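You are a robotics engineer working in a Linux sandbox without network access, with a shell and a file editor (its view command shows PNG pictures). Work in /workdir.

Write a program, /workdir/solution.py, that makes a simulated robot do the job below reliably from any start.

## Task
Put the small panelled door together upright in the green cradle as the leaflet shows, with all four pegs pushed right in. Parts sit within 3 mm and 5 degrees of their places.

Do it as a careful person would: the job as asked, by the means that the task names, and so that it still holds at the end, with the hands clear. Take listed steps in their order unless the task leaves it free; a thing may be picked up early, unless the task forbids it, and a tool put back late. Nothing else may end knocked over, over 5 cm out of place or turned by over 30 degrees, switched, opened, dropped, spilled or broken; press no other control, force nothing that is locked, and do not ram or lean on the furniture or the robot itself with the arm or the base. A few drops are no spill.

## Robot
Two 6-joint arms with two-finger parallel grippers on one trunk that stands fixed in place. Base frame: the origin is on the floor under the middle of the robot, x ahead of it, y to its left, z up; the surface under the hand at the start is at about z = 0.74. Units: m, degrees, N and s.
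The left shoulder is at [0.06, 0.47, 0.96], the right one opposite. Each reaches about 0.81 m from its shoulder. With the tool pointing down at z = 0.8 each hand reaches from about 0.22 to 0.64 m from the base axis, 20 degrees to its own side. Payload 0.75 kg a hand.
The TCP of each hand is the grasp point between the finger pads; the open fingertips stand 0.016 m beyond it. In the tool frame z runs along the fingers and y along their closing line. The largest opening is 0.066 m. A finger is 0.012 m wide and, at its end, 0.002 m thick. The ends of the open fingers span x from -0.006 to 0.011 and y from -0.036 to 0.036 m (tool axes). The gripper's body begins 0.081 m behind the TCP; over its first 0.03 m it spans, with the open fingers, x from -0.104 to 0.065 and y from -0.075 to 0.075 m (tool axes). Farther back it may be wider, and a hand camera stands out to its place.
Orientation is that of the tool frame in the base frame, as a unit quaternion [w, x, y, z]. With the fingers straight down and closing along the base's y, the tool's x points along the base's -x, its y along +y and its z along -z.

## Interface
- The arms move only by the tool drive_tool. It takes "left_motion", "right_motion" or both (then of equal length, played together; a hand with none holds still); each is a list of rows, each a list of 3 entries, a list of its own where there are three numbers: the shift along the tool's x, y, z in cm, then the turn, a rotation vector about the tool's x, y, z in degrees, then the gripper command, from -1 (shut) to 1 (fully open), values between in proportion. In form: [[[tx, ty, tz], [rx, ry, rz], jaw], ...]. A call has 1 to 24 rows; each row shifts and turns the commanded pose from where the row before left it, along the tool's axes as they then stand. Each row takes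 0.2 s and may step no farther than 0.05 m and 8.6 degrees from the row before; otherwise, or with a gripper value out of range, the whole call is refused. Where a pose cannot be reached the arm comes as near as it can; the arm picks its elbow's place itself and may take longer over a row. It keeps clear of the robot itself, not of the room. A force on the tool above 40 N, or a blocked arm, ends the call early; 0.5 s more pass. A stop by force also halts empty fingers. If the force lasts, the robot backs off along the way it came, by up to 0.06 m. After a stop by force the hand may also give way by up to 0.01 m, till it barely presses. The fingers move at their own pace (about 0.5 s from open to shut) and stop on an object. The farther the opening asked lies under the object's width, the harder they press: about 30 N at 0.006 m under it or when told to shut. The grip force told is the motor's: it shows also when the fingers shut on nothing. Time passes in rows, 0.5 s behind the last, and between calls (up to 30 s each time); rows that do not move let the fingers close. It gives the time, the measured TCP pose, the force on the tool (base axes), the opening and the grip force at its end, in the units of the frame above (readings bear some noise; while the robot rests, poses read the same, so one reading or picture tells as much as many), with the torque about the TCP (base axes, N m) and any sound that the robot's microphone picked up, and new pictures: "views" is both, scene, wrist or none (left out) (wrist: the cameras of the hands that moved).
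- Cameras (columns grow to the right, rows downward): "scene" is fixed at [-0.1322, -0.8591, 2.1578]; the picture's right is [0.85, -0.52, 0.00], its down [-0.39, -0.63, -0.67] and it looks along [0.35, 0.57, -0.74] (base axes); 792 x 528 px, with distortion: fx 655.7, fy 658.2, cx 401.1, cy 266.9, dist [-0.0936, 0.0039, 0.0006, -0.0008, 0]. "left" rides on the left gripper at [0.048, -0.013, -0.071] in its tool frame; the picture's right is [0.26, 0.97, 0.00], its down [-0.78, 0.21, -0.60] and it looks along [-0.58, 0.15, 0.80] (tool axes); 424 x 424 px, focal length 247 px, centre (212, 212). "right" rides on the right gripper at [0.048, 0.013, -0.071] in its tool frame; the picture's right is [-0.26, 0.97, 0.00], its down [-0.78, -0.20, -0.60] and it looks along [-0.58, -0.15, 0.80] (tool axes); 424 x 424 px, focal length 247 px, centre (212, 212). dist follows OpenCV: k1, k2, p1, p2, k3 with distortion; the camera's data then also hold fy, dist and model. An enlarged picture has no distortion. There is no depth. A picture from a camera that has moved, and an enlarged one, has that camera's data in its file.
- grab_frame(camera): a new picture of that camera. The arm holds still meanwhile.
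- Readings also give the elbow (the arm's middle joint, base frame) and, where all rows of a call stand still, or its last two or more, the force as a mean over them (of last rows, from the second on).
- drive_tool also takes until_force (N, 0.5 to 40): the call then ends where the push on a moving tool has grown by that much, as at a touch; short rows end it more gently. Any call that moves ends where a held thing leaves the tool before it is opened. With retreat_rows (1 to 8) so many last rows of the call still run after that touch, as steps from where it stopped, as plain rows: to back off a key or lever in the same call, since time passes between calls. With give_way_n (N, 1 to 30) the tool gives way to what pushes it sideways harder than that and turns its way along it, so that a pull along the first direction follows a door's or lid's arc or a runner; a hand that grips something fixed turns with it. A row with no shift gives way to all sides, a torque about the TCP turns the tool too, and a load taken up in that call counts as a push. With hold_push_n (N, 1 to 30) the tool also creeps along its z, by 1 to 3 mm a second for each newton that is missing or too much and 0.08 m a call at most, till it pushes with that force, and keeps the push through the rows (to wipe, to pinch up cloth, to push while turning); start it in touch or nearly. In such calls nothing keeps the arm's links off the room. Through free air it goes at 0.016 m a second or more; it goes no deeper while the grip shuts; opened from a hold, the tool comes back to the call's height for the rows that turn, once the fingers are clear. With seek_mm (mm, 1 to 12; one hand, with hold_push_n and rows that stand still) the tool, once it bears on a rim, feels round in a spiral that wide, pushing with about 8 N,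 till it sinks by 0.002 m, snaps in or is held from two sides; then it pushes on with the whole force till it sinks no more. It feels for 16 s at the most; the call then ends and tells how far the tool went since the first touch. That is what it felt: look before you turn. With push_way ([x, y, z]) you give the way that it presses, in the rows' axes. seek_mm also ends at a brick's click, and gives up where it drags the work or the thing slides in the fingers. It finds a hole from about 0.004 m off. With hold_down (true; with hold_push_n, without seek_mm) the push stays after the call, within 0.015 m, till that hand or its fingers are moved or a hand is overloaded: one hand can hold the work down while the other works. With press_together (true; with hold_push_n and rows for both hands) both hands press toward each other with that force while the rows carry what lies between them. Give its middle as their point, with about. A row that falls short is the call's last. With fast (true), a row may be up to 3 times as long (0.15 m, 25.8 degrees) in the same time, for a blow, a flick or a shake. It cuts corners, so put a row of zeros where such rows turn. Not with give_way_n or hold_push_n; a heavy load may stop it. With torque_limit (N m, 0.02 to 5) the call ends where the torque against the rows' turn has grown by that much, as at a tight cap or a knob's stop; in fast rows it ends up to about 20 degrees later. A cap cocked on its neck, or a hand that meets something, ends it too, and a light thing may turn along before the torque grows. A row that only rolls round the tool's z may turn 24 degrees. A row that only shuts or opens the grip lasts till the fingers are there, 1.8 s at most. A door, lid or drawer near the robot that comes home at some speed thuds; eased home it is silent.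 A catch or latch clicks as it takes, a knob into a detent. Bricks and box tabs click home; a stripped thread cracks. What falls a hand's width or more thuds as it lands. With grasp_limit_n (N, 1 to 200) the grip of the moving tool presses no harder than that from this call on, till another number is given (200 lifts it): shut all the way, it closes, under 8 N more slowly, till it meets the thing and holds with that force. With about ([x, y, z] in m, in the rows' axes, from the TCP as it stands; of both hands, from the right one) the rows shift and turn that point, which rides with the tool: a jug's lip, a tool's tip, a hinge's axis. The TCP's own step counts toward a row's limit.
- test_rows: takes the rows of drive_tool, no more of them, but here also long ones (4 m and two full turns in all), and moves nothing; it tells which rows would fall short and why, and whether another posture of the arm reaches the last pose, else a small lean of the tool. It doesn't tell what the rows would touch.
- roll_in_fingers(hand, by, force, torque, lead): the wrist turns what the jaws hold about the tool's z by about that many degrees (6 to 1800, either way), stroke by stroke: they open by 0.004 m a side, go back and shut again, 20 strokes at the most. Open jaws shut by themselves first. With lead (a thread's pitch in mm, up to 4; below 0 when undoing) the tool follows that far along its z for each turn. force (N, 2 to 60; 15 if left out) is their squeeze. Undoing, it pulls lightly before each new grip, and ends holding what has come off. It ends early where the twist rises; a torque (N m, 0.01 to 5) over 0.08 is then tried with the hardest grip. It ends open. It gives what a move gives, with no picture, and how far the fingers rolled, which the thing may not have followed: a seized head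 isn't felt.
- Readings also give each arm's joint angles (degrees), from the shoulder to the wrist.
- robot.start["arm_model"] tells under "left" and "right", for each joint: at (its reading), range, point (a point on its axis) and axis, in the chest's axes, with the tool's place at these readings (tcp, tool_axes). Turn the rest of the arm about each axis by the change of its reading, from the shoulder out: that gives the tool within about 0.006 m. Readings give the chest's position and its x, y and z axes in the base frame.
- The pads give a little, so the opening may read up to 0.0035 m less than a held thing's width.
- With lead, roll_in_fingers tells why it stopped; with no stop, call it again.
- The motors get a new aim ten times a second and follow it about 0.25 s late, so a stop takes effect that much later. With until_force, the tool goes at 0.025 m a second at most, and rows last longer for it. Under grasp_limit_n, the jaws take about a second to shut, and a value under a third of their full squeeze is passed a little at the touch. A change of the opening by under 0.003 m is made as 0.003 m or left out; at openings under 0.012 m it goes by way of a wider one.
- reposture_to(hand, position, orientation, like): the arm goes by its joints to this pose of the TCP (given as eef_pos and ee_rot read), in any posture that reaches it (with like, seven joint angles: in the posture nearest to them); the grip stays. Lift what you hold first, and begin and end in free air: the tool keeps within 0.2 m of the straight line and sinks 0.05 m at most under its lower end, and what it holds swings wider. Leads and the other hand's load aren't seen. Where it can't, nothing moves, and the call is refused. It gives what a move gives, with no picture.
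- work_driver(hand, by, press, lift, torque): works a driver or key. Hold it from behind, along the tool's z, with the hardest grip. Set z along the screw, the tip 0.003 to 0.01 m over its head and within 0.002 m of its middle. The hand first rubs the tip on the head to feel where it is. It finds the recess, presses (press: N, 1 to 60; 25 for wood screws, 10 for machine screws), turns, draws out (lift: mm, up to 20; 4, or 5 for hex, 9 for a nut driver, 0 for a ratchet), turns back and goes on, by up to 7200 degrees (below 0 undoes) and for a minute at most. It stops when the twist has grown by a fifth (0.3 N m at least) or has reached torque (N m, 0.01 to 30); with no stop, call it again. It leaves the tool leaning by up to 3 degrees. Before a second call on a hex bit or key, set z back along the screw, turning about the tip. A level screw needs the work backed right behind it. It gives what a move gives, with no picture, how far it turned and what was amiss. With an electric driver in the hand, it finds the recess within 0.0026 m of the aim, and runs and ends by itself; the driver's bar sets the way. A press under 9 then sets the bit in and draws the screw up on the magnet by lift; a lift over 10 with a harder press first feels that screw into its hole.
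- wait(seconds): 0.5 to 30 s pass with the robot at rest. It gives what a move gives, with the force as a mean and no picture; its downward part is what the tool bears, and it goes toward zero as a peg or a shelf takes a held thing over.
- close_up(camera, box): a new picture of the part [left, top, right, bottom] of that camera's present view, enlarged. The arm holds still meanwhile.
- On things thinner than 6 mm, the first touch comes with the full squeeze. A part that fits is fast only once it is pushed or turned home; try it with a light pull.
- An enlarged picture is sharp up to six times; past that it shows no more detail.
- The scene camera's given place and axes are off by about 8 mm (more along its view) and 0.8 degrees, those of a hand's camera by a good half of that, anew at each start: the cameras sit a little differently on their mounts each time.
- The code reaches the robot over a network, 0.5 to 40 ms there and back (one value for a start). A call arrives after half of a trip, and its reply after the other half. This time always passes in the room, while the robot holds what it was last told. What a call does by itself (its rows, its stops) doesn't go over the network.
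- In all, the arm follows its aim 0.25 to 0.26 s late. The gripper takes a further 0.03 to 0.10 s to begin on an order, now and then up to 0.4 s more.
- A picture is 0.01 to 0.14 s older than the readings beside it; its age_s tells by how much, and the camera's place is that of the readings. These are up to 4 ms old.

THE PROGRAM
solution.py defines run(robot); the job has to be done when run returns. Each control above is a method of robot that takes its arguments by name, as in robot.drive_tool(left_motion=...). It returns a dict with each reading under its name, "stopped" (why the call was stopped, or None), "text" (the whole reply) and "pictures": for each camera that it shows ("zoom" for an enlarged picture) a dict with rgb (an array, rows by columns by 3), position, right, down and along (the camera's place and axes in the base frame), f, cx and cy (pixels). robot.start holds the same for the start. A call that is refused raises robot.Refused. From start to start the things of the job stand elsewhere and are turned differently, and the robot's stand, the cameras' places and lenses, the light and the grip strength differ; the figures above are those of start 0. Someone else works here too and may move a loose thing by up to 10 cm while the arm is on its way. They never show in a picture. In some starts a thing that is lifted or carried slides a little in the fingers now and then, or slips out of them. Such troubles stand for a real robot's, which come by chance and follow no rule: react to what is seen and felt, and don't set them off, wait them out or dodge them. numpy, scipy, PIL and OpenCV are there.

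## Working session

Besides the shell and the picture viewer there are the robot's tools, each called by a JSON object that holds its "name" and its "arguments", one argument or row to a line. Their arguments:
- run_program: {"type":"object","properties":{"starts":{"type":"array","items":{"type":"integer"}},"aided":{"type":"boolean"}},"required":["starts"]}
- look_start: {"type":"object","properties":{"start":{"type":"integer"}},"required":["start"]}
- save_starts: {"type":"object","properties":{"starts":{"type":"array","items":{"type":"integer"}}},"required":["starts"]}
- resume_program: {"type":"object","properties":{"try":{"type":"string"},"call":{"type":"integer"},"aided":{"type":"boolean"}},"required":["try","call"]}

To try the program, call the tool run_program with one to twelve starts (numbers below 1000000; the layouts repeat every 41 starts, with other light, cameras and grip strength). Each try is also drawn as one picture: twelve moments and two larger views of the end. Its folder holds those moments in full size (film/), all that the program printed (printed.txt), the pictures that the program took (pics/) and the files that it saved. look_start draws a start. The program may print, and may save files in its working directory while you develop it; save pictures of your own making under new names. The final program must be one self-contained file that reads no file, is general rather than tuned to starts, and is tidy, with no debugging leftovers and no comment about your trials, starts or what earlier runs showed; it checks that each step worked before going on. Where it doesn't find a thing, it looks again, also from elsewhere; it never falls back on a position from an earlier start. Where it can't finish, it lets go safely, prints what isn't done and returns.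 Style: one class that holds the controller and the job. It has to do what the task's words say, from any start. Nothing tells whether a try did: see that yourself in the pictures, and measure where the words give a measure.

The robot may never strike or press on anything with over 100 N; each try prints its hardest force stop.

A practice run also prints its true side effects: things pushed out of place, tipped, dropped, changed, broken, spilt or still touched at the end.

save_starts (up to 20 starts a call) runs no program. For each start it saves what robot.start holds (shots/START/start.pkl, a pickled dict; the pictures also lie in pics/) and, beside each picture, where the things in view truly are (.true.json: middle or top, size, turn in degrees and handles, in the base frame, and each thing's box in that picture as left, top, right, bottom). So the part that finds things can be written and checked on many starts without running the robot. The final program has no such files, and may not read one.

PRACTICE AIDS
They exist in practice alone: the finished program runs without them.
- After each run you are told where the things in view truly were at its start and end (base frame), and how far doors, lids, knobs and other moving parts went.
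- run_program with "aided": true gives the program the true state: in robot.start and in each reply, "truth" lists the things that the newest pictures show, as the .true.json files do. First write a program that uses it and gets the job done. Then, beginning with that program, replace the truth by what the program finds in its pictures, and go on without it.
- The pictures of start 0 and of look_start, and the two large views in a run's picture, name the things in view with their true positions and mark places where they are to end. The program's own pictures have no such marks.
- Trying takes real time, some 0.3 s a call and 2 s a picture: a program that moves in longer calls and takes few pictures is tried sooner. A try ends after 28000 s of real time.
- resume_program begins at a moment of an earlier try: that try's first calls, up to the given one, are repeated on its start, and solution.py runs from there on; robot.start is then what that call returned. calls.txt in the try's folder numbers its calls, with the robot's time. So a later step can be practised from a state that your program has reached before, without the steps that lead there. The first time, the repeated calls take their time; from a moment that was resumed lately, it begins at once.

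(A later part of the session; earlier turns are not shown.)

```bash
cd /workdir/dev; cat src/e_see.py
```

```text
    # ------------------------------------------------------------ seeing

    def loosen(self, parts, doubt, about):
        """Adds doubt to the poses of parts, as one twist of the frame about that they all share."""
        carry = np.zeros((len(self.spread), 6))
        for part in parts:
            carry[part.slots] = adjoint(inv(part.pose) @ about)
        self.spread += carry @ np.diag(doubt ** 2) @ carry.T

    def allow_for_play(self):
        """After a touch, the cradle and all in it may have shifted, but the joints draw each part to its rest."""
        cradle, *door = [part for part in self.parts if part.fitted]
        carry = np.eye(len(self.spread))
        for part in door:
            if part.rest is not None:
                part.pose = part.pose @ motion(DRAW * twist_of(inv(part.pose) @ cradle.pose @ part.rest))
                carry[part.slots, part.slots] *= 1 - DRAW
                carry[part.slots, cradle.slots] = DRAW * adjoint(inv(part.pose) @ cradle.pose)
        self.spread = carry @ self.spread @ carry.T
        self.loosen([cradle, *door], six((0.6, 0.3, 0), (0, 0, 0.12)), cradle.pose)
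        self.loosen(door, six(0, (0, 0.3, 0)), cradle.pose @ shift(z=45))
        for part in door:
            self.loosen([part], PLAY[part.kind], part.pose)
        self.touched = False

    def suspect(self, part):
        """Allows for a part's having slid in the fingers or having been pushed."""
        if part.arm:
            self.loosen([part], six((5, 1, 5), (1.5, 6, 1.5)), self.tool(part.arm) @ shift(*FINGERTIP))
        elif part.kind == 'cradle':
            self.loosen([item for item in self.parts if item.fitted], six((8, 2, 0), (0, 0, 1)), part.pose)
        elif part.fitted:
            self.loosen([part], UPSET[part.kind], part.pose)
        else:
            self.loosen([part], six(3, 2), part.pose @ shift(*part.shape.middle))

    def place_part(self, part, pose, doubt=None):
        """Sets a part's pose; with a doubt about its middle, all that was known of it before is forgotten."""
        part.pose = pose
        if part.arm:
            part.arm.grip = inv(self.tool(part.arm)) @ pose
        if doubt is not None:
            self.spread[part.slots, :] = self.spread[:, part.slots] = 0
            self.loosen([part], doubt + 1e-4, pose @ shift(*part.shape.middle))

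    def relabel(self, part, twin):
        """Describes a part by another frame of its own."""
        carry = adjoint(inv(twin))
        self.spread[part.slots, :] = carry @ self.spread[part.slots, :]
        self.spread[:, part.slots] = self.spread[:, part.slots] @ carry.T
        self.place_part(part, part.pose @ twin)

    def poses(self):
        return np.array([part.pose for part in self.parts])

    def marks(self, view, camera, poses, wanted=None, step=6):
        """The edge points that a camera should see on the parts, each in its part's own frame."""
        present = [part.number for part in self.parts if not part.lost or part.number in (wanted or ())]
        columns = []
        for k in wanted or present:
            points, directions, edge = outline(view, self.parts[k].shape, inv(camera) @ poses[k], step)
            columns.append((points, directions, np.full(len(edge), k), edge + 1000 * k, apply(poses[k], points)))
        points, directions, owner, edge, places = (np.concatenate(column) for column in zip(*columns))
        solids = np.concatenate([apply(poses[k], self.parts[k].shape.blocks) for k in present])
        seen = ~hidden(camera[:3, 3], places, solids)
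        seen[seen] = ~hidden(camera[:3, 3], places[seen], apply(self.base, view.screens), 1.0)
        _, edge, counts = np.unique(edge[seen], return_inverse=True, return_counts=True)
        doubt = np.array([part.shape.doubt for part in self.parts])[owner[seen]]
        return Bag(points=points[seen], directions=directions[seen], places=places[seen], owner=owner[seen],
                   peers=counts[edge], doubt=doubt)

    def prominence(self, eye, poses, marks):
        """How surely each mark should show: an edge between two faces of one part may not."""
        weights = np.ones(len(marks.owner))
        for k in np.unique(marks.owner):
            own, origin = marks.owner == k, apply(inv(poses[k]), eye)
            rays = marks.points[own] - origin
            aside = 0.7 * unit(np.cross(rays, marks.directions[own]))
            on_part = [hidden(origin, origin + 3 * (rays + side), self.parts[k].shape.blocks) for side in (aside, -aside)]
            weights[own] = np.where(on_part[0] & on_part[1], 0.3, 1)
        return weights

    def measure(self, view, camera, first, poses, marks, radius):
        """How far each mark lies from an edge of the picture, and how that changes with every pose."""
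        to_view = inv(camera) @ poses[marks.owner]
        points = np.einsum('nij,nj->ni', to_view[:, :3, :3], marks.points) + to_view[:, :3, 3]
        normals = image_normals(points, np.einsum('nij,nj->ni', to_view[:, :3, :3], marks.directions))
        scale = view.f / points[:, 2]
        radii = np.clip(radius * scale, 1.5 + radius / 2, 14)
        offsets, found = find_edges(view, project(view, points), normals, radii)
        push = np.column_stack([normals, -(normals * points[:, :2]).sum(1) / points[:, 2]]) * scale[:, None]
        own = np.einsum('ni,nij->nj', push, to_view[:, :3, :3])
        slopes = np.zeros((len(points), len(poses) + 1, 6))
        slopes[np.arange(len(points)), marks.owner] = np.column_stack([own, np.cross(marks.points, own)])
        to_first = inv(first) @ camera
        push = push @ to_first[:3, :3].T
        slopes[:, -1] = -np.column_stack([push, np.cross(apply(to_first, points), push)])
        shared = 0.15 ** 2 + (marks.doubt * scale) ** 2
        return (slopes.reshape(len(points), -1), offsets, found / (0.35 ** 2 + marks.peers * shared),
                np.sqrt((0.25 * radii) ** 2 + 3 * shared), marks.owner)

    def first_guess(self, views, turns, camera, doubt):
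        """Twists for all parts and the camera that bring the doubtful ones near what the pictures show."""
        poses, change = self.poses(), np.zeros((len(self.parts) + 1, 6))
        if np.sqrt(np.trace(doubt[3:, 3:])) * views[0].f > 3:
            marks = self.marks(views[0], camera @ turns[0], poses)
            if len(marks.owner) > 20:
                directions = np.einsum('nij,nj->ni', poses[marks.owner, :3, :3], marks.directions)
                change[-1] = hunt(views[0], marks.places, directions,
                                  lambda twists: inv(camera @ motion(twists) @ turns[0]), doubt, self.random, 5000)
        for part in self.parts:
            spread = self.spread[part.slots, part.slots]
            if not part.lost and np.diag(spread) @ np.repeat([1, norm(part.shape.hull).max() ** 2 / 3], 3) > 6:
                choices = [(self.marks(view, eye, poses, [part.number], 3), view, eye)
                           for view, eye in zip(views, camera @ motion(change[-1]) @ turns)]
                marks, view, eye = max(choices, key=lambda choice: min(len(choice[0].owner), 120))
                if len(marks.owner) > 20:
                    change[part.number] = hunt(view, marks.points, marks.directions,
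                                               lambda twists: inv(eye) @ part.pose @ motion(twists), spread, self.random)
        return change

    def fit(self, views, camera, doubt):
        """Fits the camera and all parts to pictures taken from one place. Nothing is stored yet.

        The first picture's camera is expected at camera, with the covariance doubt.
        """
        before = np.concatenate([self.poses(), [camera]])
        spread = np.pad(self.spread, (0, 6))
        spread[-6:, -6:] = doubt
        turns = np.array([inv(views[0].reported) @ view.reported for view in views])
        prior, change = np.linalg.inv(spread), self.first_guess(views, turns, camera, doubt)
        for stage, radius in enumerate((3, 2, 1.3, 0.9, 0.6, 0.4)):
            poses = before @ motion(change)
            if stage in (0, 2):
                marks = [self.marks(view, eye, poses[:-1]) for view, eye in zip(views, poses[-1] @ turns)]
            columns = [self.measure(view, eye, poses[-1], poses[:-1], some, radius)
                       for view, eye, some in zip(views, poses[-1] @ turns, marks) if len(some.owner)]
            if not columns:
                return Bag(quality=0, counts=np.zeros(len(self.parts)))
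            slopes, offsets, weights, widths, owner = (np.concatenate(column) for column in zip(*columns))
            step = np.zeros(change.size)
            for _ in range(4):
                trust = weights / (1 + ((offsets - slopes @ step) / widths) ** 2) ** 2
                knowledge = slopes.T @ (slopes * trust[:, None]) + prior
                step = np.linalg.solve(knowledge, slopes.T @ (trust * offsets) - prior @ change.ravel())
            change += step.reshape(-1, 6)
        expected = np.concatenate([self.prominence(poses[-1, :3, 3], poses, some) for some in marks])
        shown = expected * (weights > 0) * (abs(offsets - slopes @ step) < 1.4 * widths)
        counts, shown, expected = (np.bincount(owner, each, len(self.parts)) for each in (None, shown, expected))
        return Bag(poses=before @ motion(change), spread=np.linalg.inv(knowledge), counts=counts,
                   quality=shown.sum() / (expected.sum() + 6), support=shown / (expected + 1e-9))

    def fit_boldly(self, views, result, doubt, parts):
        """Improves a fit by letting those of some parts move far that the pictures don't bear out.

        A part that rests in its rack or in the door is moved only for a clear gain.
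        """
        needed = {part.number: result.support[part.number] + (0.3 if part.rest is not None else 0.12) for part in parts}
        weak = [part for part in parts if result.counts[part.number] >= 10 and needed[part.number] < 0.85]
        while weak:
            known = self.spread.copy()
            for part in weak:
                self.suspect(part)
            attempt, self.spread = self.fit(views, result.poses[-1], doubt), known
            better = [part for part in weak if attempt.quality > result.quality
                      and attempt.support[part.number] > max(0.55, needed[part.number])]
            if len(better) == len(weak):
                return attempt
            weak = better
        return result

    def adopt(self, views, result):
        self.spread = result.spread[:-6, :-6].copy()
        for part, pose, support, count in zip(self.parts, result.poses, result.support, result.counts):
            self.place_part(part, pose)
            part.support = support if count >= 10 else None
        self.place_views(views, result.poses[-1])

    @staticmethod
    def place_views(views, camera):
        for view in views:
            view.camera = camera @ inv(views[0].reported) @ view.reported

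    def screens(self, name):
        """The blocks of the arms that may hide things from a camera, in the base frame."""
        blocks = [self.body(arm, loaded=False)[:4 if arm.name == name else None] for arm in self.arms]
        return apply(inv(self.base), np.concatenate(blocks))

    def picture(self, name, window=None):
        if window is None:
            view = view_of(self.robot.grab_frame(camera=name)['pictures'][name])
        else:
            view = view_of(self.robot.close_up(camera=name, box=window)['pictures']['zoom'])
        view.screens = self.screens(name)
        return view

    def look(self, arm, spots=(), field=70, focus=()):
        """Takes a picture and close-ups, field mm across, of spots; tells whether they could be made out."""
        if self.touched:
            self.allow_for_play()
        camera = self.tool(arm) @ self.lens(arm)
        views = arm.views = [self.picture(arm.name)]
        for spot in apply(inv(camera), np.reshape(spots, (-1, 3))):
            half = int(np.clip(field / 2 * WRIST_FOCUS / spot[2], 36, 150))
            u, v = np.clip(project(views[0], spot), half, WRIST_SIZE - half).astype(int).tolist()
            views.append(self.picture(arm.name, [u - half, v - half, u + half, v + half]))
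        return self.make_out(arm, views, focus)

    def make_out(self, arm, views, focus):
        """Updates all that a hand's pictures show. The parts in focus may have moved, the first one far."""
        camera = self.tool(arm) @ self.lens(arm)
        self.place_views(views, camera)
        slopes = np.array([twist_of(inv(camera) @ self.tool(arm, model=model) @ self.lens(arm, model))
                           for model in arm.model + np.diag(MODEL_DOUBT * 1e-4)]).T / (MODEL_DOUBT * 1e-4)
        doubt = slopes @ arm.spread @ slopes.T + np.diag(six(0.5, 0.1) ** 2)
        fresh, wide = len(arm.sightings) <= 5, np.diag(six(6, 1.5) ** 2)
        result = self.fit(views, camera, doubt + fresh * wide)
        if result.quality < 0.8 if fresh else result.quality < 0.55 and result.counts[:2].sum() > 100:
            attempt = self.fit(views, camera, doubt + (1 + fresh) * wide)
            result = attempt if attempt.quality > result.quality + (0.04 if fresh else 0.15) else result
        result = self.fit_boldly(views, result, doubt, [*focus, self.parts[1]])
        if result.quality < 0.55:
            return False
        known = self.spread.copy()
        self.adopt(views, result)
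        may_slide = focus and focus[0].rest is None and (focus[0].arm or focus[0].fitted)
        slide = self.slide_of(focus[0], views) if may_slide else 0
        if abs(slide) > 1.5:
            self.spread = known
            self.place_part(focus[0], focus[0].pose @ shift(*slide * focus[0].shape.axis), six(0.8, 0.5))
            result = self.fit(views, result.poses[-1], doubt)
            self.adopt(views, result)
        if result.counts[:2].sum() > 80:
            spread = result.spread[-6:, -6:] + np.diag(six(0.2, 0.04) ** 2)
            arm.sightings.append((arm.q, result.poses[-1], np.linalg.inv(np.linalg.cholesky(spread))))
            self.calibrate(arm)
        return True

    def sees(self, arm, focus, spots=(), field=70):
        """Looks, and tells whether the pictures bear out the pose of the first part in focus."""
        return self.look(arm, spots, field, focus) and (focus[0].support or 0) > 0.45

    def viewpoint(self, arm, spots, heading, dip, distance=190, roll=None, keep_clear=()):
        """Joint angles from which the hand's camera sees spots, as nearly along a direction as it can, or None."""
        spots, count = np.reshape(spots, (-1, 3)), 2500
        scatter = self.random.normal(size=(3, count)) * self.random.uniform(0.2, 1.6, count)
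        headings, dips = heading + 25 * scatter[0], np.clip(dip + 20 * scatter[1], -10, 89)
        distances, rolls = distance * np.exp(0.4 * abs(scatter[2]) - 0.1), self.random.uniform(-180, 180, count)
        cameras = (shift(*spots.mean(0)) @ turn(Z, headings) @ turn(Y, 90 + dips) @ turn(Z, rolls + 90)
                   @ shift(z=-distances) @ turn(X, -self.random.uniform(12, 30, count)))
        tools = cameras @ inv(self.lens(arm))
        q = self.joints(arm, tools)
        costs = (((headings - heading) * np.cos(np.radians(dip)) / 12) ** 2 + ((dips - dip) / 15) ** 2
                 + (1.73 * distances / distance) ** 2 + norm((q - arm.q) * JOINT_LEVER) / 500
                 + (0 if roll is None else ((rolls - roll) / 15) ** 2))
        reachable = np.flatnonzero(self.headroom(arm, tools) > 2)
        order = reachable[np.argsort(costs[reachable])]
        others = np.concatenate([self.things(), self.body(self.other(arm))])
        fixed, margin = np.concatenate([others, *keep_clear]), 22 if len(arm.sightings) > 2 else 55
        for some in np.array_split(order, len(order) // 40 + 1):
            for k in some[clearance(self.body(arm, q[some]), fixed, margin) >= margin]:
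                eye = cameras[k, :3, 3]
                targets = spots + 28 * unit(eye - spots)
                if not hidden(eye, targets, np.concatenate([others, self.body(arm, q[k])[:4]]), 3).any():
                    return q[k]
        return None

    def face(self, arm, spots, heading, dip, distance=190, roll=None, keep_clear=()):
        """Sends an empty hand to look at spots from its own side; tells whether it got there."""
        self.set_jaw(arm, FULL_OPENING)
        q = self.viewpoint(arm, spots, -heading * arm.side, dip, distance, roll, keep_clear)
        return q is not None and self.move(arm, q)

    # ------------------------------------------------------------ weighing one pose against another

    def unexplained(self, views, part):
        """The views with the edges masked out that belong to anything but one part."""
        others = [item.number for item in self.parts if item is not part and not item.lost]
        results = []
        for view in views:
            mask = np.ones(view.size[::-1], np.float32)
            places = self.marks(view, view.camera, self.poses(), others, 2).places
            u, v = np.clip(np.rint(project(view, apply(inv(view.camera), places))), 0, view.size - 1).astype(int).T
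            mask[v, u] = 0
            results.append(Bag(**{**vars(view), 'maps': {}, 'toll': 0.1, 'mask': cv2.erode(mask, np.ones((5, 5)))}))
        return results

    def evidence(self, part, pose, views, slides=None):
        """How strongly views speak for a pose of a part or, by its crosswise edges, for each of some slides.

        Edges that fall together count once, and crosswise ones not at all close to other things,
        where a part may only pass out of sight.
        """
        poses, things = self.poses(), self.things([part])
        poses[part.number] = pose
        tries = pose @ shift(*np.outer(part.shape.axis, [0] if slides is None else slides))
        total = np.zeros(len(tries))
        for view in views:
            marks, to_view = self.marks(view, view.camera, poses, [part.number], 3), inv(view.camera)
            used = np.flatnonzero((abs(marks.directions @ part.shape.axis) < 0.5) | (slides is None))
            if slides is not None:
                others = np.concatenate([things, apply(self.base, view.screens)])
                used = used[~hidden(view.camera[:3, 3], marks.places[used], others, 3.5)]
            used = used[np.unique(project(view, apply(to_view, marks.places[used])) // 4, True, axis=0)[1]]
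            if len(used):
                total += len(used) * match(view, marks.points[used], marks.directions[used], to_view @ tries, 1)
        return total

    def slide_of(self, part, views):
        """How far a part is seen to lie along its length from where it is thought to be."""
        views, coarse, fine = self.unexplained(views, part), np.arange(-28, 29, 4), np.arange(-2, 2, 0.25)
        scores = np.concatenate([self.evidence(part, part.pose @ shift(*slide * part.shape.axis), views, fine)
                                 for slide in coarse])
        slides = (coarse[:, None] + fine).ravel()
        best = slides[scores.argmax()]
        if scores.max() < 1.5 * max(scores[abs(slides) < 1.2].max(), 0) + 6:
            return 0
        here, there = (self.evidence(part, part.pose @ shift(*slide * part.shape.axis), views)[0] for slide in (0, best))
        return best if there > here + 4 else 0

    def turn_round(self, part, views, margin):
        """Turns a part's pose end for end or side for side if views speak for that; tells whether they did."""
        views, middle = self.unexplained(views, part), shift(*part.shape.middle)
        flips = [middle @ flip @ inv(middle) for flip in (np.eye(4), turn(X, 180), turn(Y, 180), turn(Z, 180))]
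        scores = np.array([self.evidence(part, part.pose @ flip, views)[0] for flip in flips])
        if part.kind in ('panel', 'muntin', 'peg') or scores.max() <= scores[0] + margin:
            return False
        self.relabel(part, flips[scores.argmax()])
        return True
```

```bash
cd /workdir/dev; cat src/f_start.py src/g_plan.py
```

```text
    # ------------------------------------------------------------ getting to know the place

    def clear_the_view(self):
        """Lifts both hands and takes them to their own sides."""
        for arm in self.arms:
            tool = self.tool(arm)
            self.glide(arm, shift(min(0, 300 - tool[X, 3]), 0, max(0, 1120 - tool[Z, 3])) @ tool, 25)
            self.get_in_step(arm, self.rest_joints(arm))

    def find_board(self, view):
        """Seeks the green cradle in a picture and checks the whole kit around it; tells whether it is there."""
        hue, saturation, value = cv2.split(cv2.cvtColor(cv2.blur(view.rgb, (3, 3)), cv2.COLOR_RGB2HSV))
        green = (hue > 30) & (hue < 95) & (saturation > 35) & (value > 15)
        _, labels, stats, _ = cv2.connectedComponentsWithStats(green.astype(np.uint8))
        for label in 1 + np.argsort(-stats[1:, cv2.CC_STAT_AREA])[:4]:
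            rays = np.column_stack([(np.argwhere(labels == label)[:, ::-1] - view.centre) / view.f,
                                    np.ones(stats[label, cv2.CC_STAT_AREA])]) @ view.reported[:3, :3].T
            eye = view.reported[:3, 3]
            spots = (eye + rays * (TABLE_HEIGHT + 65 - eye[2]) / rays[:, 2:])[:, :2]
            centre, sides, angle = cv2.minAreaRect(spots.astype(np.float32))
            if not 150 < max(sides) < 450:
                continue
            yaw = (angle + (90 if sides[0] > sides[1] else 0) + 90) % 180 - 90
            self.base = inv(shift(*centre, TABLE_HEIGHT + 19) @ turn(Z, yaw))
            camera = self.base @ view.reported
            carry = adjoint(inv(camera))
            result = self.fit([view], camera, carry @ np.diag(six((12, 20, 15), (0.8, 0.8, 4)) ** 2) @ carry.T)
            if result.quality > 0.6:
                found = view.reported @ inv(result.poses[-1])
                sight = found[:3, 3] - eye
                place = eye + sight * (TABLE_HEIGHT + 19 - eye[2]) / sight[2]
                self.base = inv(shift(*place) @ turn(Z, np.degrees(twist_of(found)[5])))
                return True
        return False

    def locate_kit(self):
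        """Finds the board in the scene picture, or else with the hands' cameras."""
        if self.find_board(self.picture('scene')):
            return True
        for arm, heading, dip in itertools.product(self.arms, (-45, -15, -75), (45, 60)):
            camera = shift(200, -80 * arm.side, 260) @ turn(Z, heading * arm.side) @ turn(Y, 105 + dip) @ turn(Z, 90)
            self.get_in_step(arm, inverse(camera @ inv(arm.mount)))
            found = self.find_board(self.picture(arm.name))
            self.get_in_step(arm, self.rest_joints(arm))
            if found:
                return True
        return False

    def survey(self, arm):
        """Looks at the kit from all round until the arm's own errors are known; gives the views."""
        tour = [((-50, 90, 20), 30, 60, 0, 330), ((-30, 150, 50), 0, 40, -30, 300), ((-20, 220, 40), -15, 60, 70, 280),
                ((-50, 60, 20), 40, 75, -90, 240), ((-40, 20, 40), 80, 55, 170, 240), ((0, 60, 60), 80, 25, 20, 220),
                ((-20, 60, 50), 20, 20, 0, 220)]
        views = []
        for number, ((x, y, z), heading, dip, roll, distance) in enumerate(tour * 2):
            if number >= len(tour) and len(arm.sightings) >= len(tour) - 1:
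                break
            if self.face(arm, (x, y * arm.side, z), heading, dip, distance, roll * arm.side) and self.look(arm):
                views += arm.views
        self.park(arm)
        ensure(len(arm.sightings) >= 5, f"the {arm.name} hand's camera can't make out the kit")
        return views

    def shade(self, part, views):
        """How light the upper half of a standing panel looks against the pictures that show it."""
        values = []
        for heading in (30, 0, 60, -20, 80):
            points = apply(part.pose, grid([0], (-12, 0, 12), (80, 100, 120)).T)
            for view in views:
                pixels = project(view, apply(inv(view.camera), points))
                others = np.concatenate([self.things([part]), apply(self.base, view.screens)])
                shown = ((pixels > 0) & (pixels < view.size - 1)).all(1)
                u, v = np.rint(pixels[shown & ~hidden(view.camera[:3, 3], points, others, 2)]).astype(int).T
                values.extend(view.image[v, u].mean(1) - np.median(view.image))
            if len(values) >= 6:
                return np.median(values)
            arm = self.arms[int(apply(inv(self.base), points[0])[Y] < 0)]
            views = arm.views if self.face(arm, points[4], heading, 30, 280) and self.look(arm) else []
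        raise Setback('a panel is not to be seen')

    # ------------------------------------------------------------ finding a part again

    def examine(self, part, wanted=1, mates=()):
        """Looks closely at a part that no hand holds, from side after side; tells whether it is there."""
        shape, views, shown, missed = part.shape, [], 0, 0
        reach = shape.axis * max(0, shape.size.max() / 2 - 25)
        near = self.arms[int(apply(inv(self.base) @ part.pose, shape.middle)[Y] < 0)]
        for arm, heading in ((near, 55), (self.other(near), 55), (near, 10), (near, 90), (self.other(near), 10)):
            spots = apply(part.pose, shape.middle + np.unique([reach, -reach], axis=0))
            dip = 25 if part.fitted or spots[:, Z].max() > 90 else 50
            if not self.face(arm, spots.mean(0), heading, dip, 150 + 0.3 * shape.size.max()):
                continue
            if self.sees(arm, [part, *mates], spots):
                views += arm.views
                shown += 1
                self.turn_round(part, views, 0 if wanted > 1 else SURE_MARGIN)
            elif part.support is not None:
                missed += 1
            if shown == wanted or missed == 2:
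                break
        return shown > 0 and missed < 2

    def resting_poses(self, part, spot, roll, count):
        """Random poses near a spot in which a part lies on what is there or leans against it."""
        def cells(points):
            return np.moveaxis(np.clip(points[..., :2] / 4 + 200, 0, 399).astype(int), -1, 0)

        heights, shape = np.full((400, 400), -19.0), part.shape
        for block in self.things([part]):
            under = tuple(map(slice, cells(block.min(0) + 3), cells(block.max(0) + 1)))
            heights[under] = np.maximum(heights[under], block[:, Z].max())
        x, y = self.random.normal(spot[:2], 100, (count, 2)).T
        pitch = 75 * self.random.uniform(-1.2, 1, count).clip(0) ** 2
        bank = self.random.normal(0, 20, count) * (self.random.random(count) < 0.15)
        poses = (shift(x, y) @ turn(Z, self.random.uniform(0, 360, count)) @ turn(Y, pitch) @ turn(X, roll + bank)
                 @ lying(shape))
        corners = shape.hull.reshape(-1, 3) - shape.middle
        probes = apply(poses, [shape.middle + corners * (1 - share * shape.axis) for share in (0, 0.5, 1)])
        poses[:, Z, 3] += (heights[tuple(cells(probes))] - probes[..., Z]).max((1, 2))
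        return poses

    def climb(self, part, views, typical, batches):
        """Picks from batches of poses, which show a part much as a typical one does, those that fit views best."""
        shape, to_view = part.shape, inv(views[0].camera) @ typical
        points, directions, _ = outline(views[0], shape, to_view, 2)
        shown = self.random.permutation(np.flatnonzero(~hidden(inv(to_view)[:3, 3], points, shape.blocks)))
        if len(shown) < 10:
            return []

        def scores(poses, blur, count):
            return sum(match(view, points[shown[:count]], directions[shown[:count]], inv(view.camera) @ poses, blur)
                       for view in views)

        def best_by_place(poses, merit, count):
            poses = poses[np.argsort(-merit)]
            firsts = np.unique(apply(poses, shape.middle) // (4 + shape.size.max() / 15), True, axis=0)[1]
            return poses[np.sort(firsts)[:count]]

        coarse, middle = 2 if shape.rods else 4, shift(*shape.middle)
        poses = np.concatenate([best_by_place(batch, scores(batch, coarse, 36), 60) for batch in batches])
        stride = np.append(np.ones(3), 2 / np.sqrt(shape.size @ shape.size - shape.size ** 2))
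        for blur, size, keep in ((coarse, coarse, 100), (coarse, 2, 60), (2, 2, 40), (2, 1, 25), (1, 0.6, 15)):
            steps = self.random.normal(size=(len(poses), 12000 // len(poses), 6)) * size * stride
            tries = poses[:, None] @ middle @ motion(steps * np.linspace(0, 1.3, steps.shape[1])[:, None]) @ inv(middle)
            merit = scores(tries.reshape(-1, 4, 4), blur, 90).reshape(len(poses), -1)
            poses = best_by_place(tries[np.arange(len(poses)), merit.argmax(1)], merit.max(1), keep)
        return list(poses)

    def likely_poses(self, part, views, spot, anchors):
        """The best few poses for a part that lies near a spot or stands near one of some anchor poses."""
        views, shape, found = self.unexplained(views, part), part.shape, []
        for roll in (0,) if part.kind in ('panel', 'peg') else (0, 90):
            found += self.climb(part, views, shift(*spot) @ turn(X, roll) @ lying(shape),
                                (self.resting_poses(part, spot, roll, 40000) for _ in range(8)))
        for anchor in anchors:
            steps = self.random.normal(size=(3, 10000, 6)) * six((3, 20, 20), (12, 4, 4)) * [[[0.05]], [[0.3]], [[1]]]
            found += self.climb(part, views, anchor, anchor @ motion(steps))
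        merit = [self.evidence(part, pose, views)[0] for pose in found]
        best = []
        for k in np.argsort(merit)[::-1]:
            if merit[k] > 0.06 * shape.size.max() * len(views) and all(
                    norm(apply(found[k], shape.middle) - apply(pose, shape.middle)) > 20 for pose in best):
                best.append(found[k])
        return best[:2]

    def find(self, part, seat):
        """Seeks a part that is not where it was, first near there and then all over the table."""
        part.lost, part.fitted, self.touched = True, False, True
        last = apply(part.pose, part.shape.middle)
        for spot in SEARCH_SPOTS[np.argsort(norm((SEARCH_SPOTS - last)[:, :2] * (1.5, 1)))]:
            views = []
            for arm in self.arms:
                self.park(self.other(arm))
                for heading in (5, 80):
                    if self.face(arm, spot, heading, 60, 270):
                        self.look(arm)
                        views += arm.views
            for pose in self.likely_poses(part, views, spot, [part.rack, seat]) if views else ():
                part.lost = False
                self.place_part(part, pose, six(2, np.degrees(4 / part.shape.size.max())))
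                if self.examine(part, 2):
                    return
                part.lost = True
        raise Setback(f'the {part.kind} is nowhere to be seen')

    # ------------------------------------------------------------ choosing a grip

    @staticmethod
    def spins(part):
        """The turns about its upright after which a part looks the same."""
        return turn(Z, np.arange(0, 360, {'peg': 22.5, 'stile': 360}.get(part.kind, 180)))

    @staticmethod
    def flips(part):
        """The ways up in which a part looks the same."""
        middle = shift(*part.shape.middle)
        return middle @ turn(X, np.array([0, 180] if part.kind in ('panel', 'muntin') else [0])) @ inv(middle)

    def lift_height(self, part):
        """How far a part must rise to be free of its rack or its joints."""
        heights = np.arange(0, 200, 4.0)
        gaps = clearance(apply(shift(z=heights) @ part.pose, part.shape.hull), self.things([part]), 6)
        return heights[np.argmax(gaps >= 6)] + 4

    def rate(self, arm, part, tools, width, strokes, spare):
        """The costs of taking or leaving a part with given tool poses; infinite where that can't be done.

        The part must be able to make the strokes from there, and the fingers to open by spare on each side.
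        """
        costs, some, fixed = np.zeros(len(tools)), np.arange(len(tools)), self.things([part])
        room, gaps = np.full(len(tools), np.inf), np.full(len(tools), 8.0)
        stations = [(np.eye(4), shift(z=-back), width + 2 * spare) for back in (0, BACK_OFF / 2, BACK_OFF)]
        stations += [(stroke, np.eye(4), width) for stroke in strokes]
        for stroke, back, _ in stations:
            room[some] = np.minimum(room[some], self.headroom(arm, stroke @ tools[some] @ back))
            some = some[room[some] > 1]
        q = self.joints(arm, tools[some])
        costs[some] = (4 / (room[some] + 1) + abs(q[:, 3]) / 200 + (q[:, 5] / 200) ** 2
                       + (np.maximum(0, 55 - q[:, 2]) / 18) ** 2)
        for stroke, back, opening in stations:
            blocks = self.body(arm, self.joints(arm, stroke @ tools[some] @ back), opening, False)[:, :-1]
            gaps[some] = np.minimum(gaps[some], clearance(blocks, fixed, 8))
            some = some[gaps[some] > 0.8]
        return np.where((room > 1) & (gaps > 0.8), costs + 3 / (gaps + 0.5), np.inf)

    def rate_grips(self, arm, part, families, poses, strokes, spare, extra=0.0):
        """For every grip of a part: its cost at the best of some poses of the part, and that pose's number."""
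        costs = np.concatenate([
            self.rate(arm, part, (poses[:, None] @ family.tools).reshape(-1, 4, 4), family.width, strokes, spare)
            .reshape(len(poses), -1) for family in families], 1) + np.reshape(extra, (-1, 1))
        return costs.min(0), costs.argmin(0)

    def rate_taking(self, arm, part, families):
        """For every grip: the cost of taking a part with it, and the frame of the part that it then refers to."""
        if part.arm:
            costs = np.concatenate([np.full(len(family.tools), 0 if family is families[-1] and arm.part else np.inf)
                                    for family in families])
            return costs, np.tile(np.eye(4), (len(costs), 1, 1))
        twins = self.spins(part) if part.kind == 'peg' else self.flips(part)[:1 if part.pose[Z, Z] > 0.7 else 2]
        costs, best = self.rate_grips(arm, part, families, part.pose @ twins, [shift(z=self.lift_height(part))],
                                      TAKING_SPARE)
        return costs, twins[best]

    def rate_leaving(self, arm, step, families):
        """For every grip: the cost of fitting a part with it, the part's spin and the height of letting go."""
        part, spins = step.part, self.spins(step.part)
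        way = np.array([part.pose, step.seat()]) if step.engaged else step.seat() @ np.array(step.way)
        costs = []
        for lift in step.releases:
            leaving = way[-1] @ shift(z=lift)
            costs.append(self.rate_grips(arm, part, families, leaving @ spins, way[:-1] @ inv(leaving), LEAVING_SPARE))
        costs, spin = np.swapaxes(costs, 0, 1)
        costs = costs + np.sqrt(step.releases)[:, None] * step.reluctance
        best = costs.argmin(0)
        twins = spins[spin[best, np.arange(len(best))].astype(int)]
        tips = apply(twins @ np.concatenate([family.tools for family in families]), FINGERTIP)
        unsuited = np.concatenate([np.full(len(family.tools), step.width not in (None, family.width))
                                   for family in families]) * (4 if step.engaged else 25)
        costs = costs.min(0) + unsuited + (norm(tips[:, :2]) / 25) ** 2 + abs(tips[:, Z]) / 60
        return costs, twins, np.array(step.releases)[best]

    def plan(self, step, whim):
        """Chooses who takes a part and who fits it, with which grips, and where it changes hands.

        Random costs of up to whim vary the choice. A plan without a twin only moves the part to a better place.
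        """
        part, families = step.part, list(GRIPS[step.part.kind])
        if part.arm:
            about = motion(self.random.normal(size=(20, 6)) * six(0.7, 0.5))
            families.append(Bag(tools=inv(part.arm.grip) @ about, width=part.arm.width, costs=np.ones(len(about))))
        tools = np.concatenate([family.tools for family in families])
        widths = np.concatenate([np.full(len(family.tools), family.width) for family in families])
        own = np.concatenate([family.costs for family in families]) + self.random.uniform(0, whim, len(tools))
        leaving = [self.rate_leaving(arm, step, families) for arm in self.arms]
        taking = [(np.zeros(len(tools)), last) if step.engaged else self.rate_taking(arm, part, families)
                  for arm, (_, last, _) in zip(self.arms, leaving)]
        plans = []
        for arm, (take, first), (leave, last, lift) in zip(self.arms, taking, leaving):
            k = np.argmin(take + own + leave)
            plans.append(Bag(cost=take[k] + own[k] + leave[k], holds=[(arm, first[k] @ tools[k], widths[k])],
                             twin=last[k] @ inv(first[k]), lift=lift[k]))
            k = np.argmin(take + own)
            plans.append(Bag(cost=np.inf if step.engaged else take[k] + own[k] + DETOUR_COST, twin=None,
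                             holds=[(arm, first[k] @ tools[k], widths[k])]))
        for giver, (take, first), (leave, last, lift) in zip(self.arms, taking, leaving[::-1]):
            hope = (take + own).min() + (leave + own).min() + HANDOVER_COST
            if part.kind != 'peg' and not step.engaged and hope < min(plan.cost for plan in plans):
                cost, i, j, meeting = self.plan_meeting(giver, part, tools, widths, take + own, leave + own)
                plans.append(Bag(cost=cost + HANDOVER_COST, meeting=meeting @ inv(first[i]),
                                 twin=last[j] @ inv(first[i]), lift=lift[j],
                                 holds=[(giver, first[i] @ tools[i], widths[i]),
                                        (self.other(giver), first[i] @ tools[j], widths[j])]))
        best = min(plans, key=lambda plan: plan.cost)
        ensure(np.isfinite(best.cost), f'no hand can get a grip on the {part.kind}')
        return best

    def plan_meeting(self, giver, part, tools, widths, take, leave):
        """The cheapest pair of grips that two hands can have on a part at once, and a pose to meet at."""
        taker = self.other(giver)
        givers, takers = (np.argsort(costs)[:min(count, np.isfinite(costs).sum())]
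                          for costs, count in ((take, 700), (leave, 24)))

        def hands(arm, some):
            blocks = np.array([hand_blocks(arm.side, width + 2 * TAKING_SPARE) for width in widths[some]])
            return np.concatenate([np.einsum('nij,nbcj->nbci', poses[:, :3, :3], blocks) + poses[:, None, None, :3, 3]
                                   for poses in (tools[some], tools[some] @ shift(z=-BACK_OFF))], 1)

        giving = hands(giver, givers)
        gaps = np.array([clearance(giving, taking, 40) for taking in hands(taker, takers)]).T
        pairs = np.where(gaps > 12, take[givers, None] + leave[takers] + 60 / (gaps + 1), np.inf)
        keep = np.argsort(pairs.min(1))[:120]
        givers, pairs, count, fixed = givers[keep], pairs[keep], 700, self.things([part])
        places = self.random.normal((-135, apply(self.base, (350, 0, 0))[Y], 220), (40, 60, 55), (count, 3))
        leans = self.random.normal(0, 18, (2, count)) * self.random.choice((1, 1, 3), count)
        meetings = (shift(*places.T) @ turn(X, leans[0]) @ turn(Y, leans[1])
                    @ turn(Z, self.random.uniform(0, 360, count)) @ shift(*-part.shape.middle))
        exposure = np.where(clearance(apply(meetings, part.shape.hull), fixed, 30) < 30, np.inf,
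                            ((places[:, X] + 100) / 60) ** 2 + places[:, Z] / 200 + norm(leans.T) / 60)
        strain = []
        for arm, some in ((giver, givers), (taker, takers)):
            poses = meetings @ tools[some, None]
            room = np.minimum(self.headroom(arm, poses), self.headroom(arm, poses @ shift(z=-60)))
            roll = abs(self.joints(arm, poses)[..., 5])
            strain.append(np.where(room > 3, 12 / np.maximum(room, 1) + roll / 300, np.inf))
        costs = (pairs[..., None] + strain[0][:, None] + strain[1] + exposure).reshape(-1, count)
        for k in np.argsort(costs.min(0))[:min(250, np.isfinite(costs.min(0)).sum())]:
            i, j = np.unravel_index(costs[:, k].argmin(), pairs.shape)
            bodies = [self.body(arm, self.joints(arm, meetings[k] @ tools[n] @ shift(z=np.array([0, -60]))),
                                widths[n] + 2 * TAKING_SPARE, False)
                      for arm, n in ((giver, givers[i]), (taker, takers[j]))]
            if (clearance(np.concatenate(bodies), fixed, 25).min() >= 25
                    and clearance(bodies[0], bodies[1][0], 12).min() >= 12):
                return costs[:, k].min(), givers[i], takers[j], meetings[k]
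        return np.inf, 0, 0, np.eye(4)
```

```bash
cd /workdir/dev; cat src/h_hand.py
```

```text
    # ------------------------------------------------------------ taking, handing over and letting go

    def stand_off(self, arm, tool, width, part):
        """Goes to a place in front of a grip, as far back and with the fingers as wide open as there is room for."""
        narrow, fixed = width + 2 * TAKING_SPARE, self.things([part])
        for back, opening in ((70, FULL_OPENING), (45, FULL_OPENING), (60, narrow), (BACK_OFF, narrow)):
            tools = tool @ shift(z=np.linspace(-back, -BACK_OFF, 3))
            q = self.joints(arm, tools)
            if (self.headroom(arm, tools).min() > 1 and clearance(self.body(arm, q, narrow), fixed, 4).min() >= 4
                    and clearance(self.body(arm, q[:1], opening), self.things(), 10)[0] >= 10):
                break
        self.set_jaw(arm, opening)
        ensure(self.move(arm, q[0]), f'there is no way to the {part.kind}')

    def take(self, arm, part, grip, width):
        """Looks at a part, closes in, shuts the fingers on it and checks that they hold it."""
        self.stand_off(arm, part.pose @ grip, width, part)
        if part.arm:
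            self.suspect(part)
        ensure(self.sees(arm, [part], apply(part.pose @ grip, FINGERTIP), 90), f'the {part.kind} is not in its place')
        opening = width + 2 * (LEAVING_SPARE if part.fitted else TAKING_SPARE)
        self.set_jaw(arm, opening)
        goal, arm.width = part.pose @ grip, width
        for back, pace in ((BACK_OFF * 0.7, 8), (0, 3)):
            self.glide(arm, goal @ shift(z=-back), pace)
            self.settle(arm, goal @ shift(z=-back), six(1.5 if back else 0.8, 0.6), FINGERTIP, 2 if back else 4)
        tips = self.tool(arm) @ shift(*FINGERTIP)
        misfit = twist_of(inv(tips) @ goal @ shift(*FINGERTIP))
        if norm(misfit[:3]) < 4:
            self.set_jaw(arm, 0)
        if not width - 3.5 < arm.opening < width + 1.5:
            self.back_off(arm, opening)
            self.suspect(part)
            raise Setback(f'the fingers missed the {part.kind}')
        if part.arm:
            part.arm.part = None
        self.touched |= part.fitted
        part.arm, arm.part, part.fitted, part.rest = arm, part, False, None
        seated = shift(*FINGERTIP) @ motion(misfit * [1, 0, 1, 0, 1, 0]) @ shift(*-FINGERTIP)
        self.place_part(part, self.tool(arm) @ seated @ inv(grip), six(0.01, 0.01))
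        self.loosen([part], six((0.8, 0.4, 0.8), (0.8, 0.8, 0.6)), tips)

    def back_off(self, arm, opening):
        self.set_jaw(arm, opening)
        self.glide(arm, self.tool(arm) @ shift(z=-BACK_OFF), 3)

    def let_go(self, arm):
        if arm.part:
            arm.part.arm, arm.part = None, None
        self.back_off(arm, arm.width + 2 * LEAVING_SPARE)

    def fetch(self, step, plan):
        """Brings a part into the hand that is to fit it."""
        part, arm = step.part, plan.holds[0][0]
        if not part.arm:
            heights = self.lift_height(part) + np.array([16, 8, 0])
            self.take(arm, part, *plan.holds[0][1:])
            if not step.engaged:
                goals = shift(z=heights) @ self.tool(arm)
                self.glide(arm, goals[np.argmax(np.append(self.headroom(arm, goals[:-1]) > 1, True))], 3, touching=True)
        if len(plan.holds) > 1:
            ensure(self.move(arm, self.joints(arm, plan.meeting @ inv(arm.grip))), 'the hands cannot meet')
            self.take(plan.holds[1][0], part, *plan.holds[1][1:])
            self.back_off(arm, arm.width + 2 * TAKING_SPARE)
            self.park(arm)
        if plan.twin is not None:
            self.relabel(part, inv(plan.twin))

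    def put_down(self, arm):
        """Lays the held part on a free place of the board, near its middle."""
        part, count = arm.part, 8000
        step = {'peg': 15, 'panel': 180}.get(part.kind, 90)
        x, y = self.random.normal((-110, apply(self.base, (350, 0, 0))[Y]), (30, 110), (count, 2)).T
        pitch, bank = self.random.normal(0, 30, (2, count)) * (self.random.random((2, count)) < 0.3)
        poses = (shift(x, y) @ turn(Z, self.random.uniform(0, 360, count)) @ turn(Y, pitch)
                 @ turn(X, bank + step * self.random.integers(0, 24, count)) @ lying(part.shape))
        poses[:, Z, 3] -= apply(poses, part.shape.hull)[..., Z].min((1, 2))
        hulls, fixed = apply(poses, part.shape.hull), self.things([part])
        free = (clearance(hulls, fixed[fixed[..., Z].max(1) > 1], 18) >= 18) & (hulls[..., X].min((1, 2)) > -215)
        lifts = 1 + self.random.exponential(8, count)
        tools = shift(z=lifts) @ poses @ inv(arm.grip)
        costs = np.full(count, np.inf)
        costs[free] = self.rate(arm, part, tools[free], arm.width, [shift(z=30)], LEAVING_SPARE)
        fall = lifts + apply(poses, part.shape.middle)[:, Z]
        k = np.argmin(costs + fall / 2 + norm(np.column_stack([x - x.mean(), y - y.mean()])) / 40)
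        ensure(np.isfinite(costs[k]) and self.move(arm, self.joints(arm, shift(z=30) @ tools[k])),
               f'there is no room to put the {part.kind} down')
        self.glide(arm, tools[k], 3)
        self.let_go(arm)
        self.place_part(part, poses[k], six(3, 3))

    # ------------------------------------------------------------ fitting

    def watch(self, arm, spots, heading, dip, poses):
        """Sends the free hand to where it sees spots and stays clear of the held part going through poses."""
        tools = np.array(poses) @ inv(arm.grip)
        swept = self.body(arm, self.joints(arm, np.concatenate([tools, tools[-1:] @ shift(z=-BACK_OFF)])))
        ensure(self.face(self.other(arm), spots[:1] * 2 + spots, heading, dip, keep_clear=list(swept)),
               'the free hand cannot get a view of the joint')
        self.spots = spots

    def inspect(self, arm, field=70):
        """Lets the cameras measure the held part against those that it is to meet; tells whether they see it."""
        seen = self.sees(self.other(arm), [arm.part, *self.mates], self.spots, field)
        if seen and arm.part.kind in ('panel', 'top rail'):
            self.look(arm, self.spots[:1], field)
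        return seen

    def steer(self, arm, pose, tolerance, lead=ORIGIN, pace=3.0, rounds=3, touching=False):
        """Leads the held part to a pose, with most care for its point lead."""
        goal, point = pose @ inv(arm.grip), apply(arm.grip, lead)
        if abs(self.error(self.tool(arm), goal, point) / tolerance).max() > 5:
            self.glide(arm, goal, pace, point, touching)
        self.settle(arm, goal, tolerance, point, rounds, touching)

    def sweep(self, arm, lead, reach, way):
        """Rubs the held part to and fro with the wrist, which has the least friction, while the arm presses on."""
        slopes = self.slopes(arm, apply(arm.grip, lead))
        weights = 1 / six(np.where(way, 3, 0.3), np.where(way, 0.2, 0.8))
        phase = np.linspace(0, 2 * np.pi, 21)[1:, None]
        beats = self.random.permutation([1, 2, 3])[[0, 1, 2, 2, 2, 2]]
        wanted = reach * np.sin(phase * beats) * self.random.choice((-1, 1), 6)
        turns = np.linalg.lstsq(np.vstack([slopes[:, 3:] * weights[:, None], np.eye(3)]),
                                np.vstack([(wanted * weights).T, np.zeros((3, len(phase)))]), rcond=None)[0].T
        turns += np.tanh(turns / 0.05) * arm.slack[3:, 2]
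        self.send(arm, arm.aim + np.pad(turns, ((0, 0), (3, 0))))

    def enter(self, arm, rim, reach=0, lead=ORIGIN, way=(0, 0, -1), tries=3, guided=False, care=0.5):
        """Presses the held part lightly where it would stand on a rim, and feels about until it sinks in.

        The pose at the rim is given by a function. A guided part is already in its joint and needs no aiming.
        """
        way = np.array(way, float)
        tolerance = six(np.where(way, 1.2, care), 0.4)

        def depth():
            return (apply(arm.part.pose, lead) - apply(rim(), lead)) @ way

        for attempt in range(tries):
            if attempt:
                self.steer(arm, shift(*-2.5 * way) @ rim(), 2 * tolerance, lead, rounds=1)
                self.inspect(arm)
            if depth() >= 1.5:
                return
            if attempt or not guided:
                self.steer(arm, shift(*-2 * way) @ rim(), tolerance, lead, rounds=1 if guided else 3)
                self.note('hover', arm, rim(), lead)
            goal, point = shift(*3.5 * way) @ rim() @ inv(arm.grip), apply(arm.grip, lead)
            if depth() < -6 or guided and not attempt:
                self.glide(arm, goal, 2, point, True)
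            else:
                self.nudge(arm, goal, tolerance, point, True)
            self.note('press', arm, rim(), lead)
            if 0.3 < depth() < 1.5:
                self.nudge(arm, shift(*way) @ goal, tolerance, point, True)
                self.note('press', arm, rim(), lead)
            for growth in (0.7, 1, 1.5):
                if depth() < 1.5 and np.any(reach):
                    self.sweep(arm, lead, reach * growth, way)
                    self.note('sweep', arm, rim(), lead)
            if depth() >= 1.5:
                return
        raise Setback(f'the {arm.part.kind} does not go into its joint')

    def approach(self, arm, step, spots, heading, dip):
        """Brings the held part close to its joint in two stages, measuring it at each."""
        part, grip = arm.part, arm.grip
        way = [part.pose, step.seat()] if step.engaged else step.seat() @ np.array(step.way)
        self.watch(arm, spots, heading, dip, way)
        if not step.engaged:
            self.suspect(part)
            ensure(self.inspect(arm, 110), f'the {part.kind} is not to be seen in the hand')
            ensure(not self.turn_round(part, self.other(arm).views, SURE_MARGIN), f'the {part.kind} is the wrong way round')
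            slid = twist_of(shift(*-FINGERTIP) @ arm.grip @ inv(grip) @ shift(*FINGERTIP))
            ensure(abs(slid / six(4, 4)).max() < 1, f'the {part.kind} slid in the fingers')
            self.steer(arm, step.seat() @ step.way[1], six(1.5, 0.5))
        ensure(self.inspect(arm), f'the {part.kind} is not to be seen in the hand')

    def lower(self, arm, step, lift, slack=1.8, pushes=(0, 2, 4)):
        """Takes the held part the rest of the way, to within slack of lift; if it sticks, pushes on and rubs it."""
        step.engaged, way = True, -np.rint(step.seat()[:3, Z])
        for number, push in enumerate(pushes):
            self.steer(arm, step.seat() @ shift(z=lift - push), six(np.where(way, 0.8, 3), 1), ORIGIN, 1.5, 2, push > 0)
            if number:
                self.sweep(arm, ORIGIN, six(np.where(way, 0, 1.2), 0), way)
            self.note('lowered', arm, step.seat() @ shift(z=lift), ORIGIN)
            self.touched = True
            self.inspect(arm)
            if self.offset(step)[Z] < lift + slack:
                return
        raise Setback(f'the {arm.part.kind} sticks in its joint')

    def aim_to_drop(self, arm, pose, tolerance, lead=ORIGIN, touching=False):
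        """Holds the part right over its joint, so that it falls in when it is let go."""
        for _ in range(4):
            self.steer(arm, pose(), tolerance, lead, 1.5, 4, touching)
            self.touched = True
            self.inspect(arm)
            self.note('aimed', arm, pose(), lead)
            if abs(self.error(arm.part.pose, pose(), lead) / tolerance).max() < 1.2:
                return

    def withdraw(self, arm, step):
        """Takes the held part back out along the way that it came."""
        height = (inv(step.seat()) @ arm.part.pose)[Z, 3]
        for way in step.way[::-1]:
            if way[Z, 3] > height - 2:
                self.steer(arm, step.seat() @ way, six(2, 1), rounds=1)
        self.touched = True

    def note(self, *a):
        pass
```

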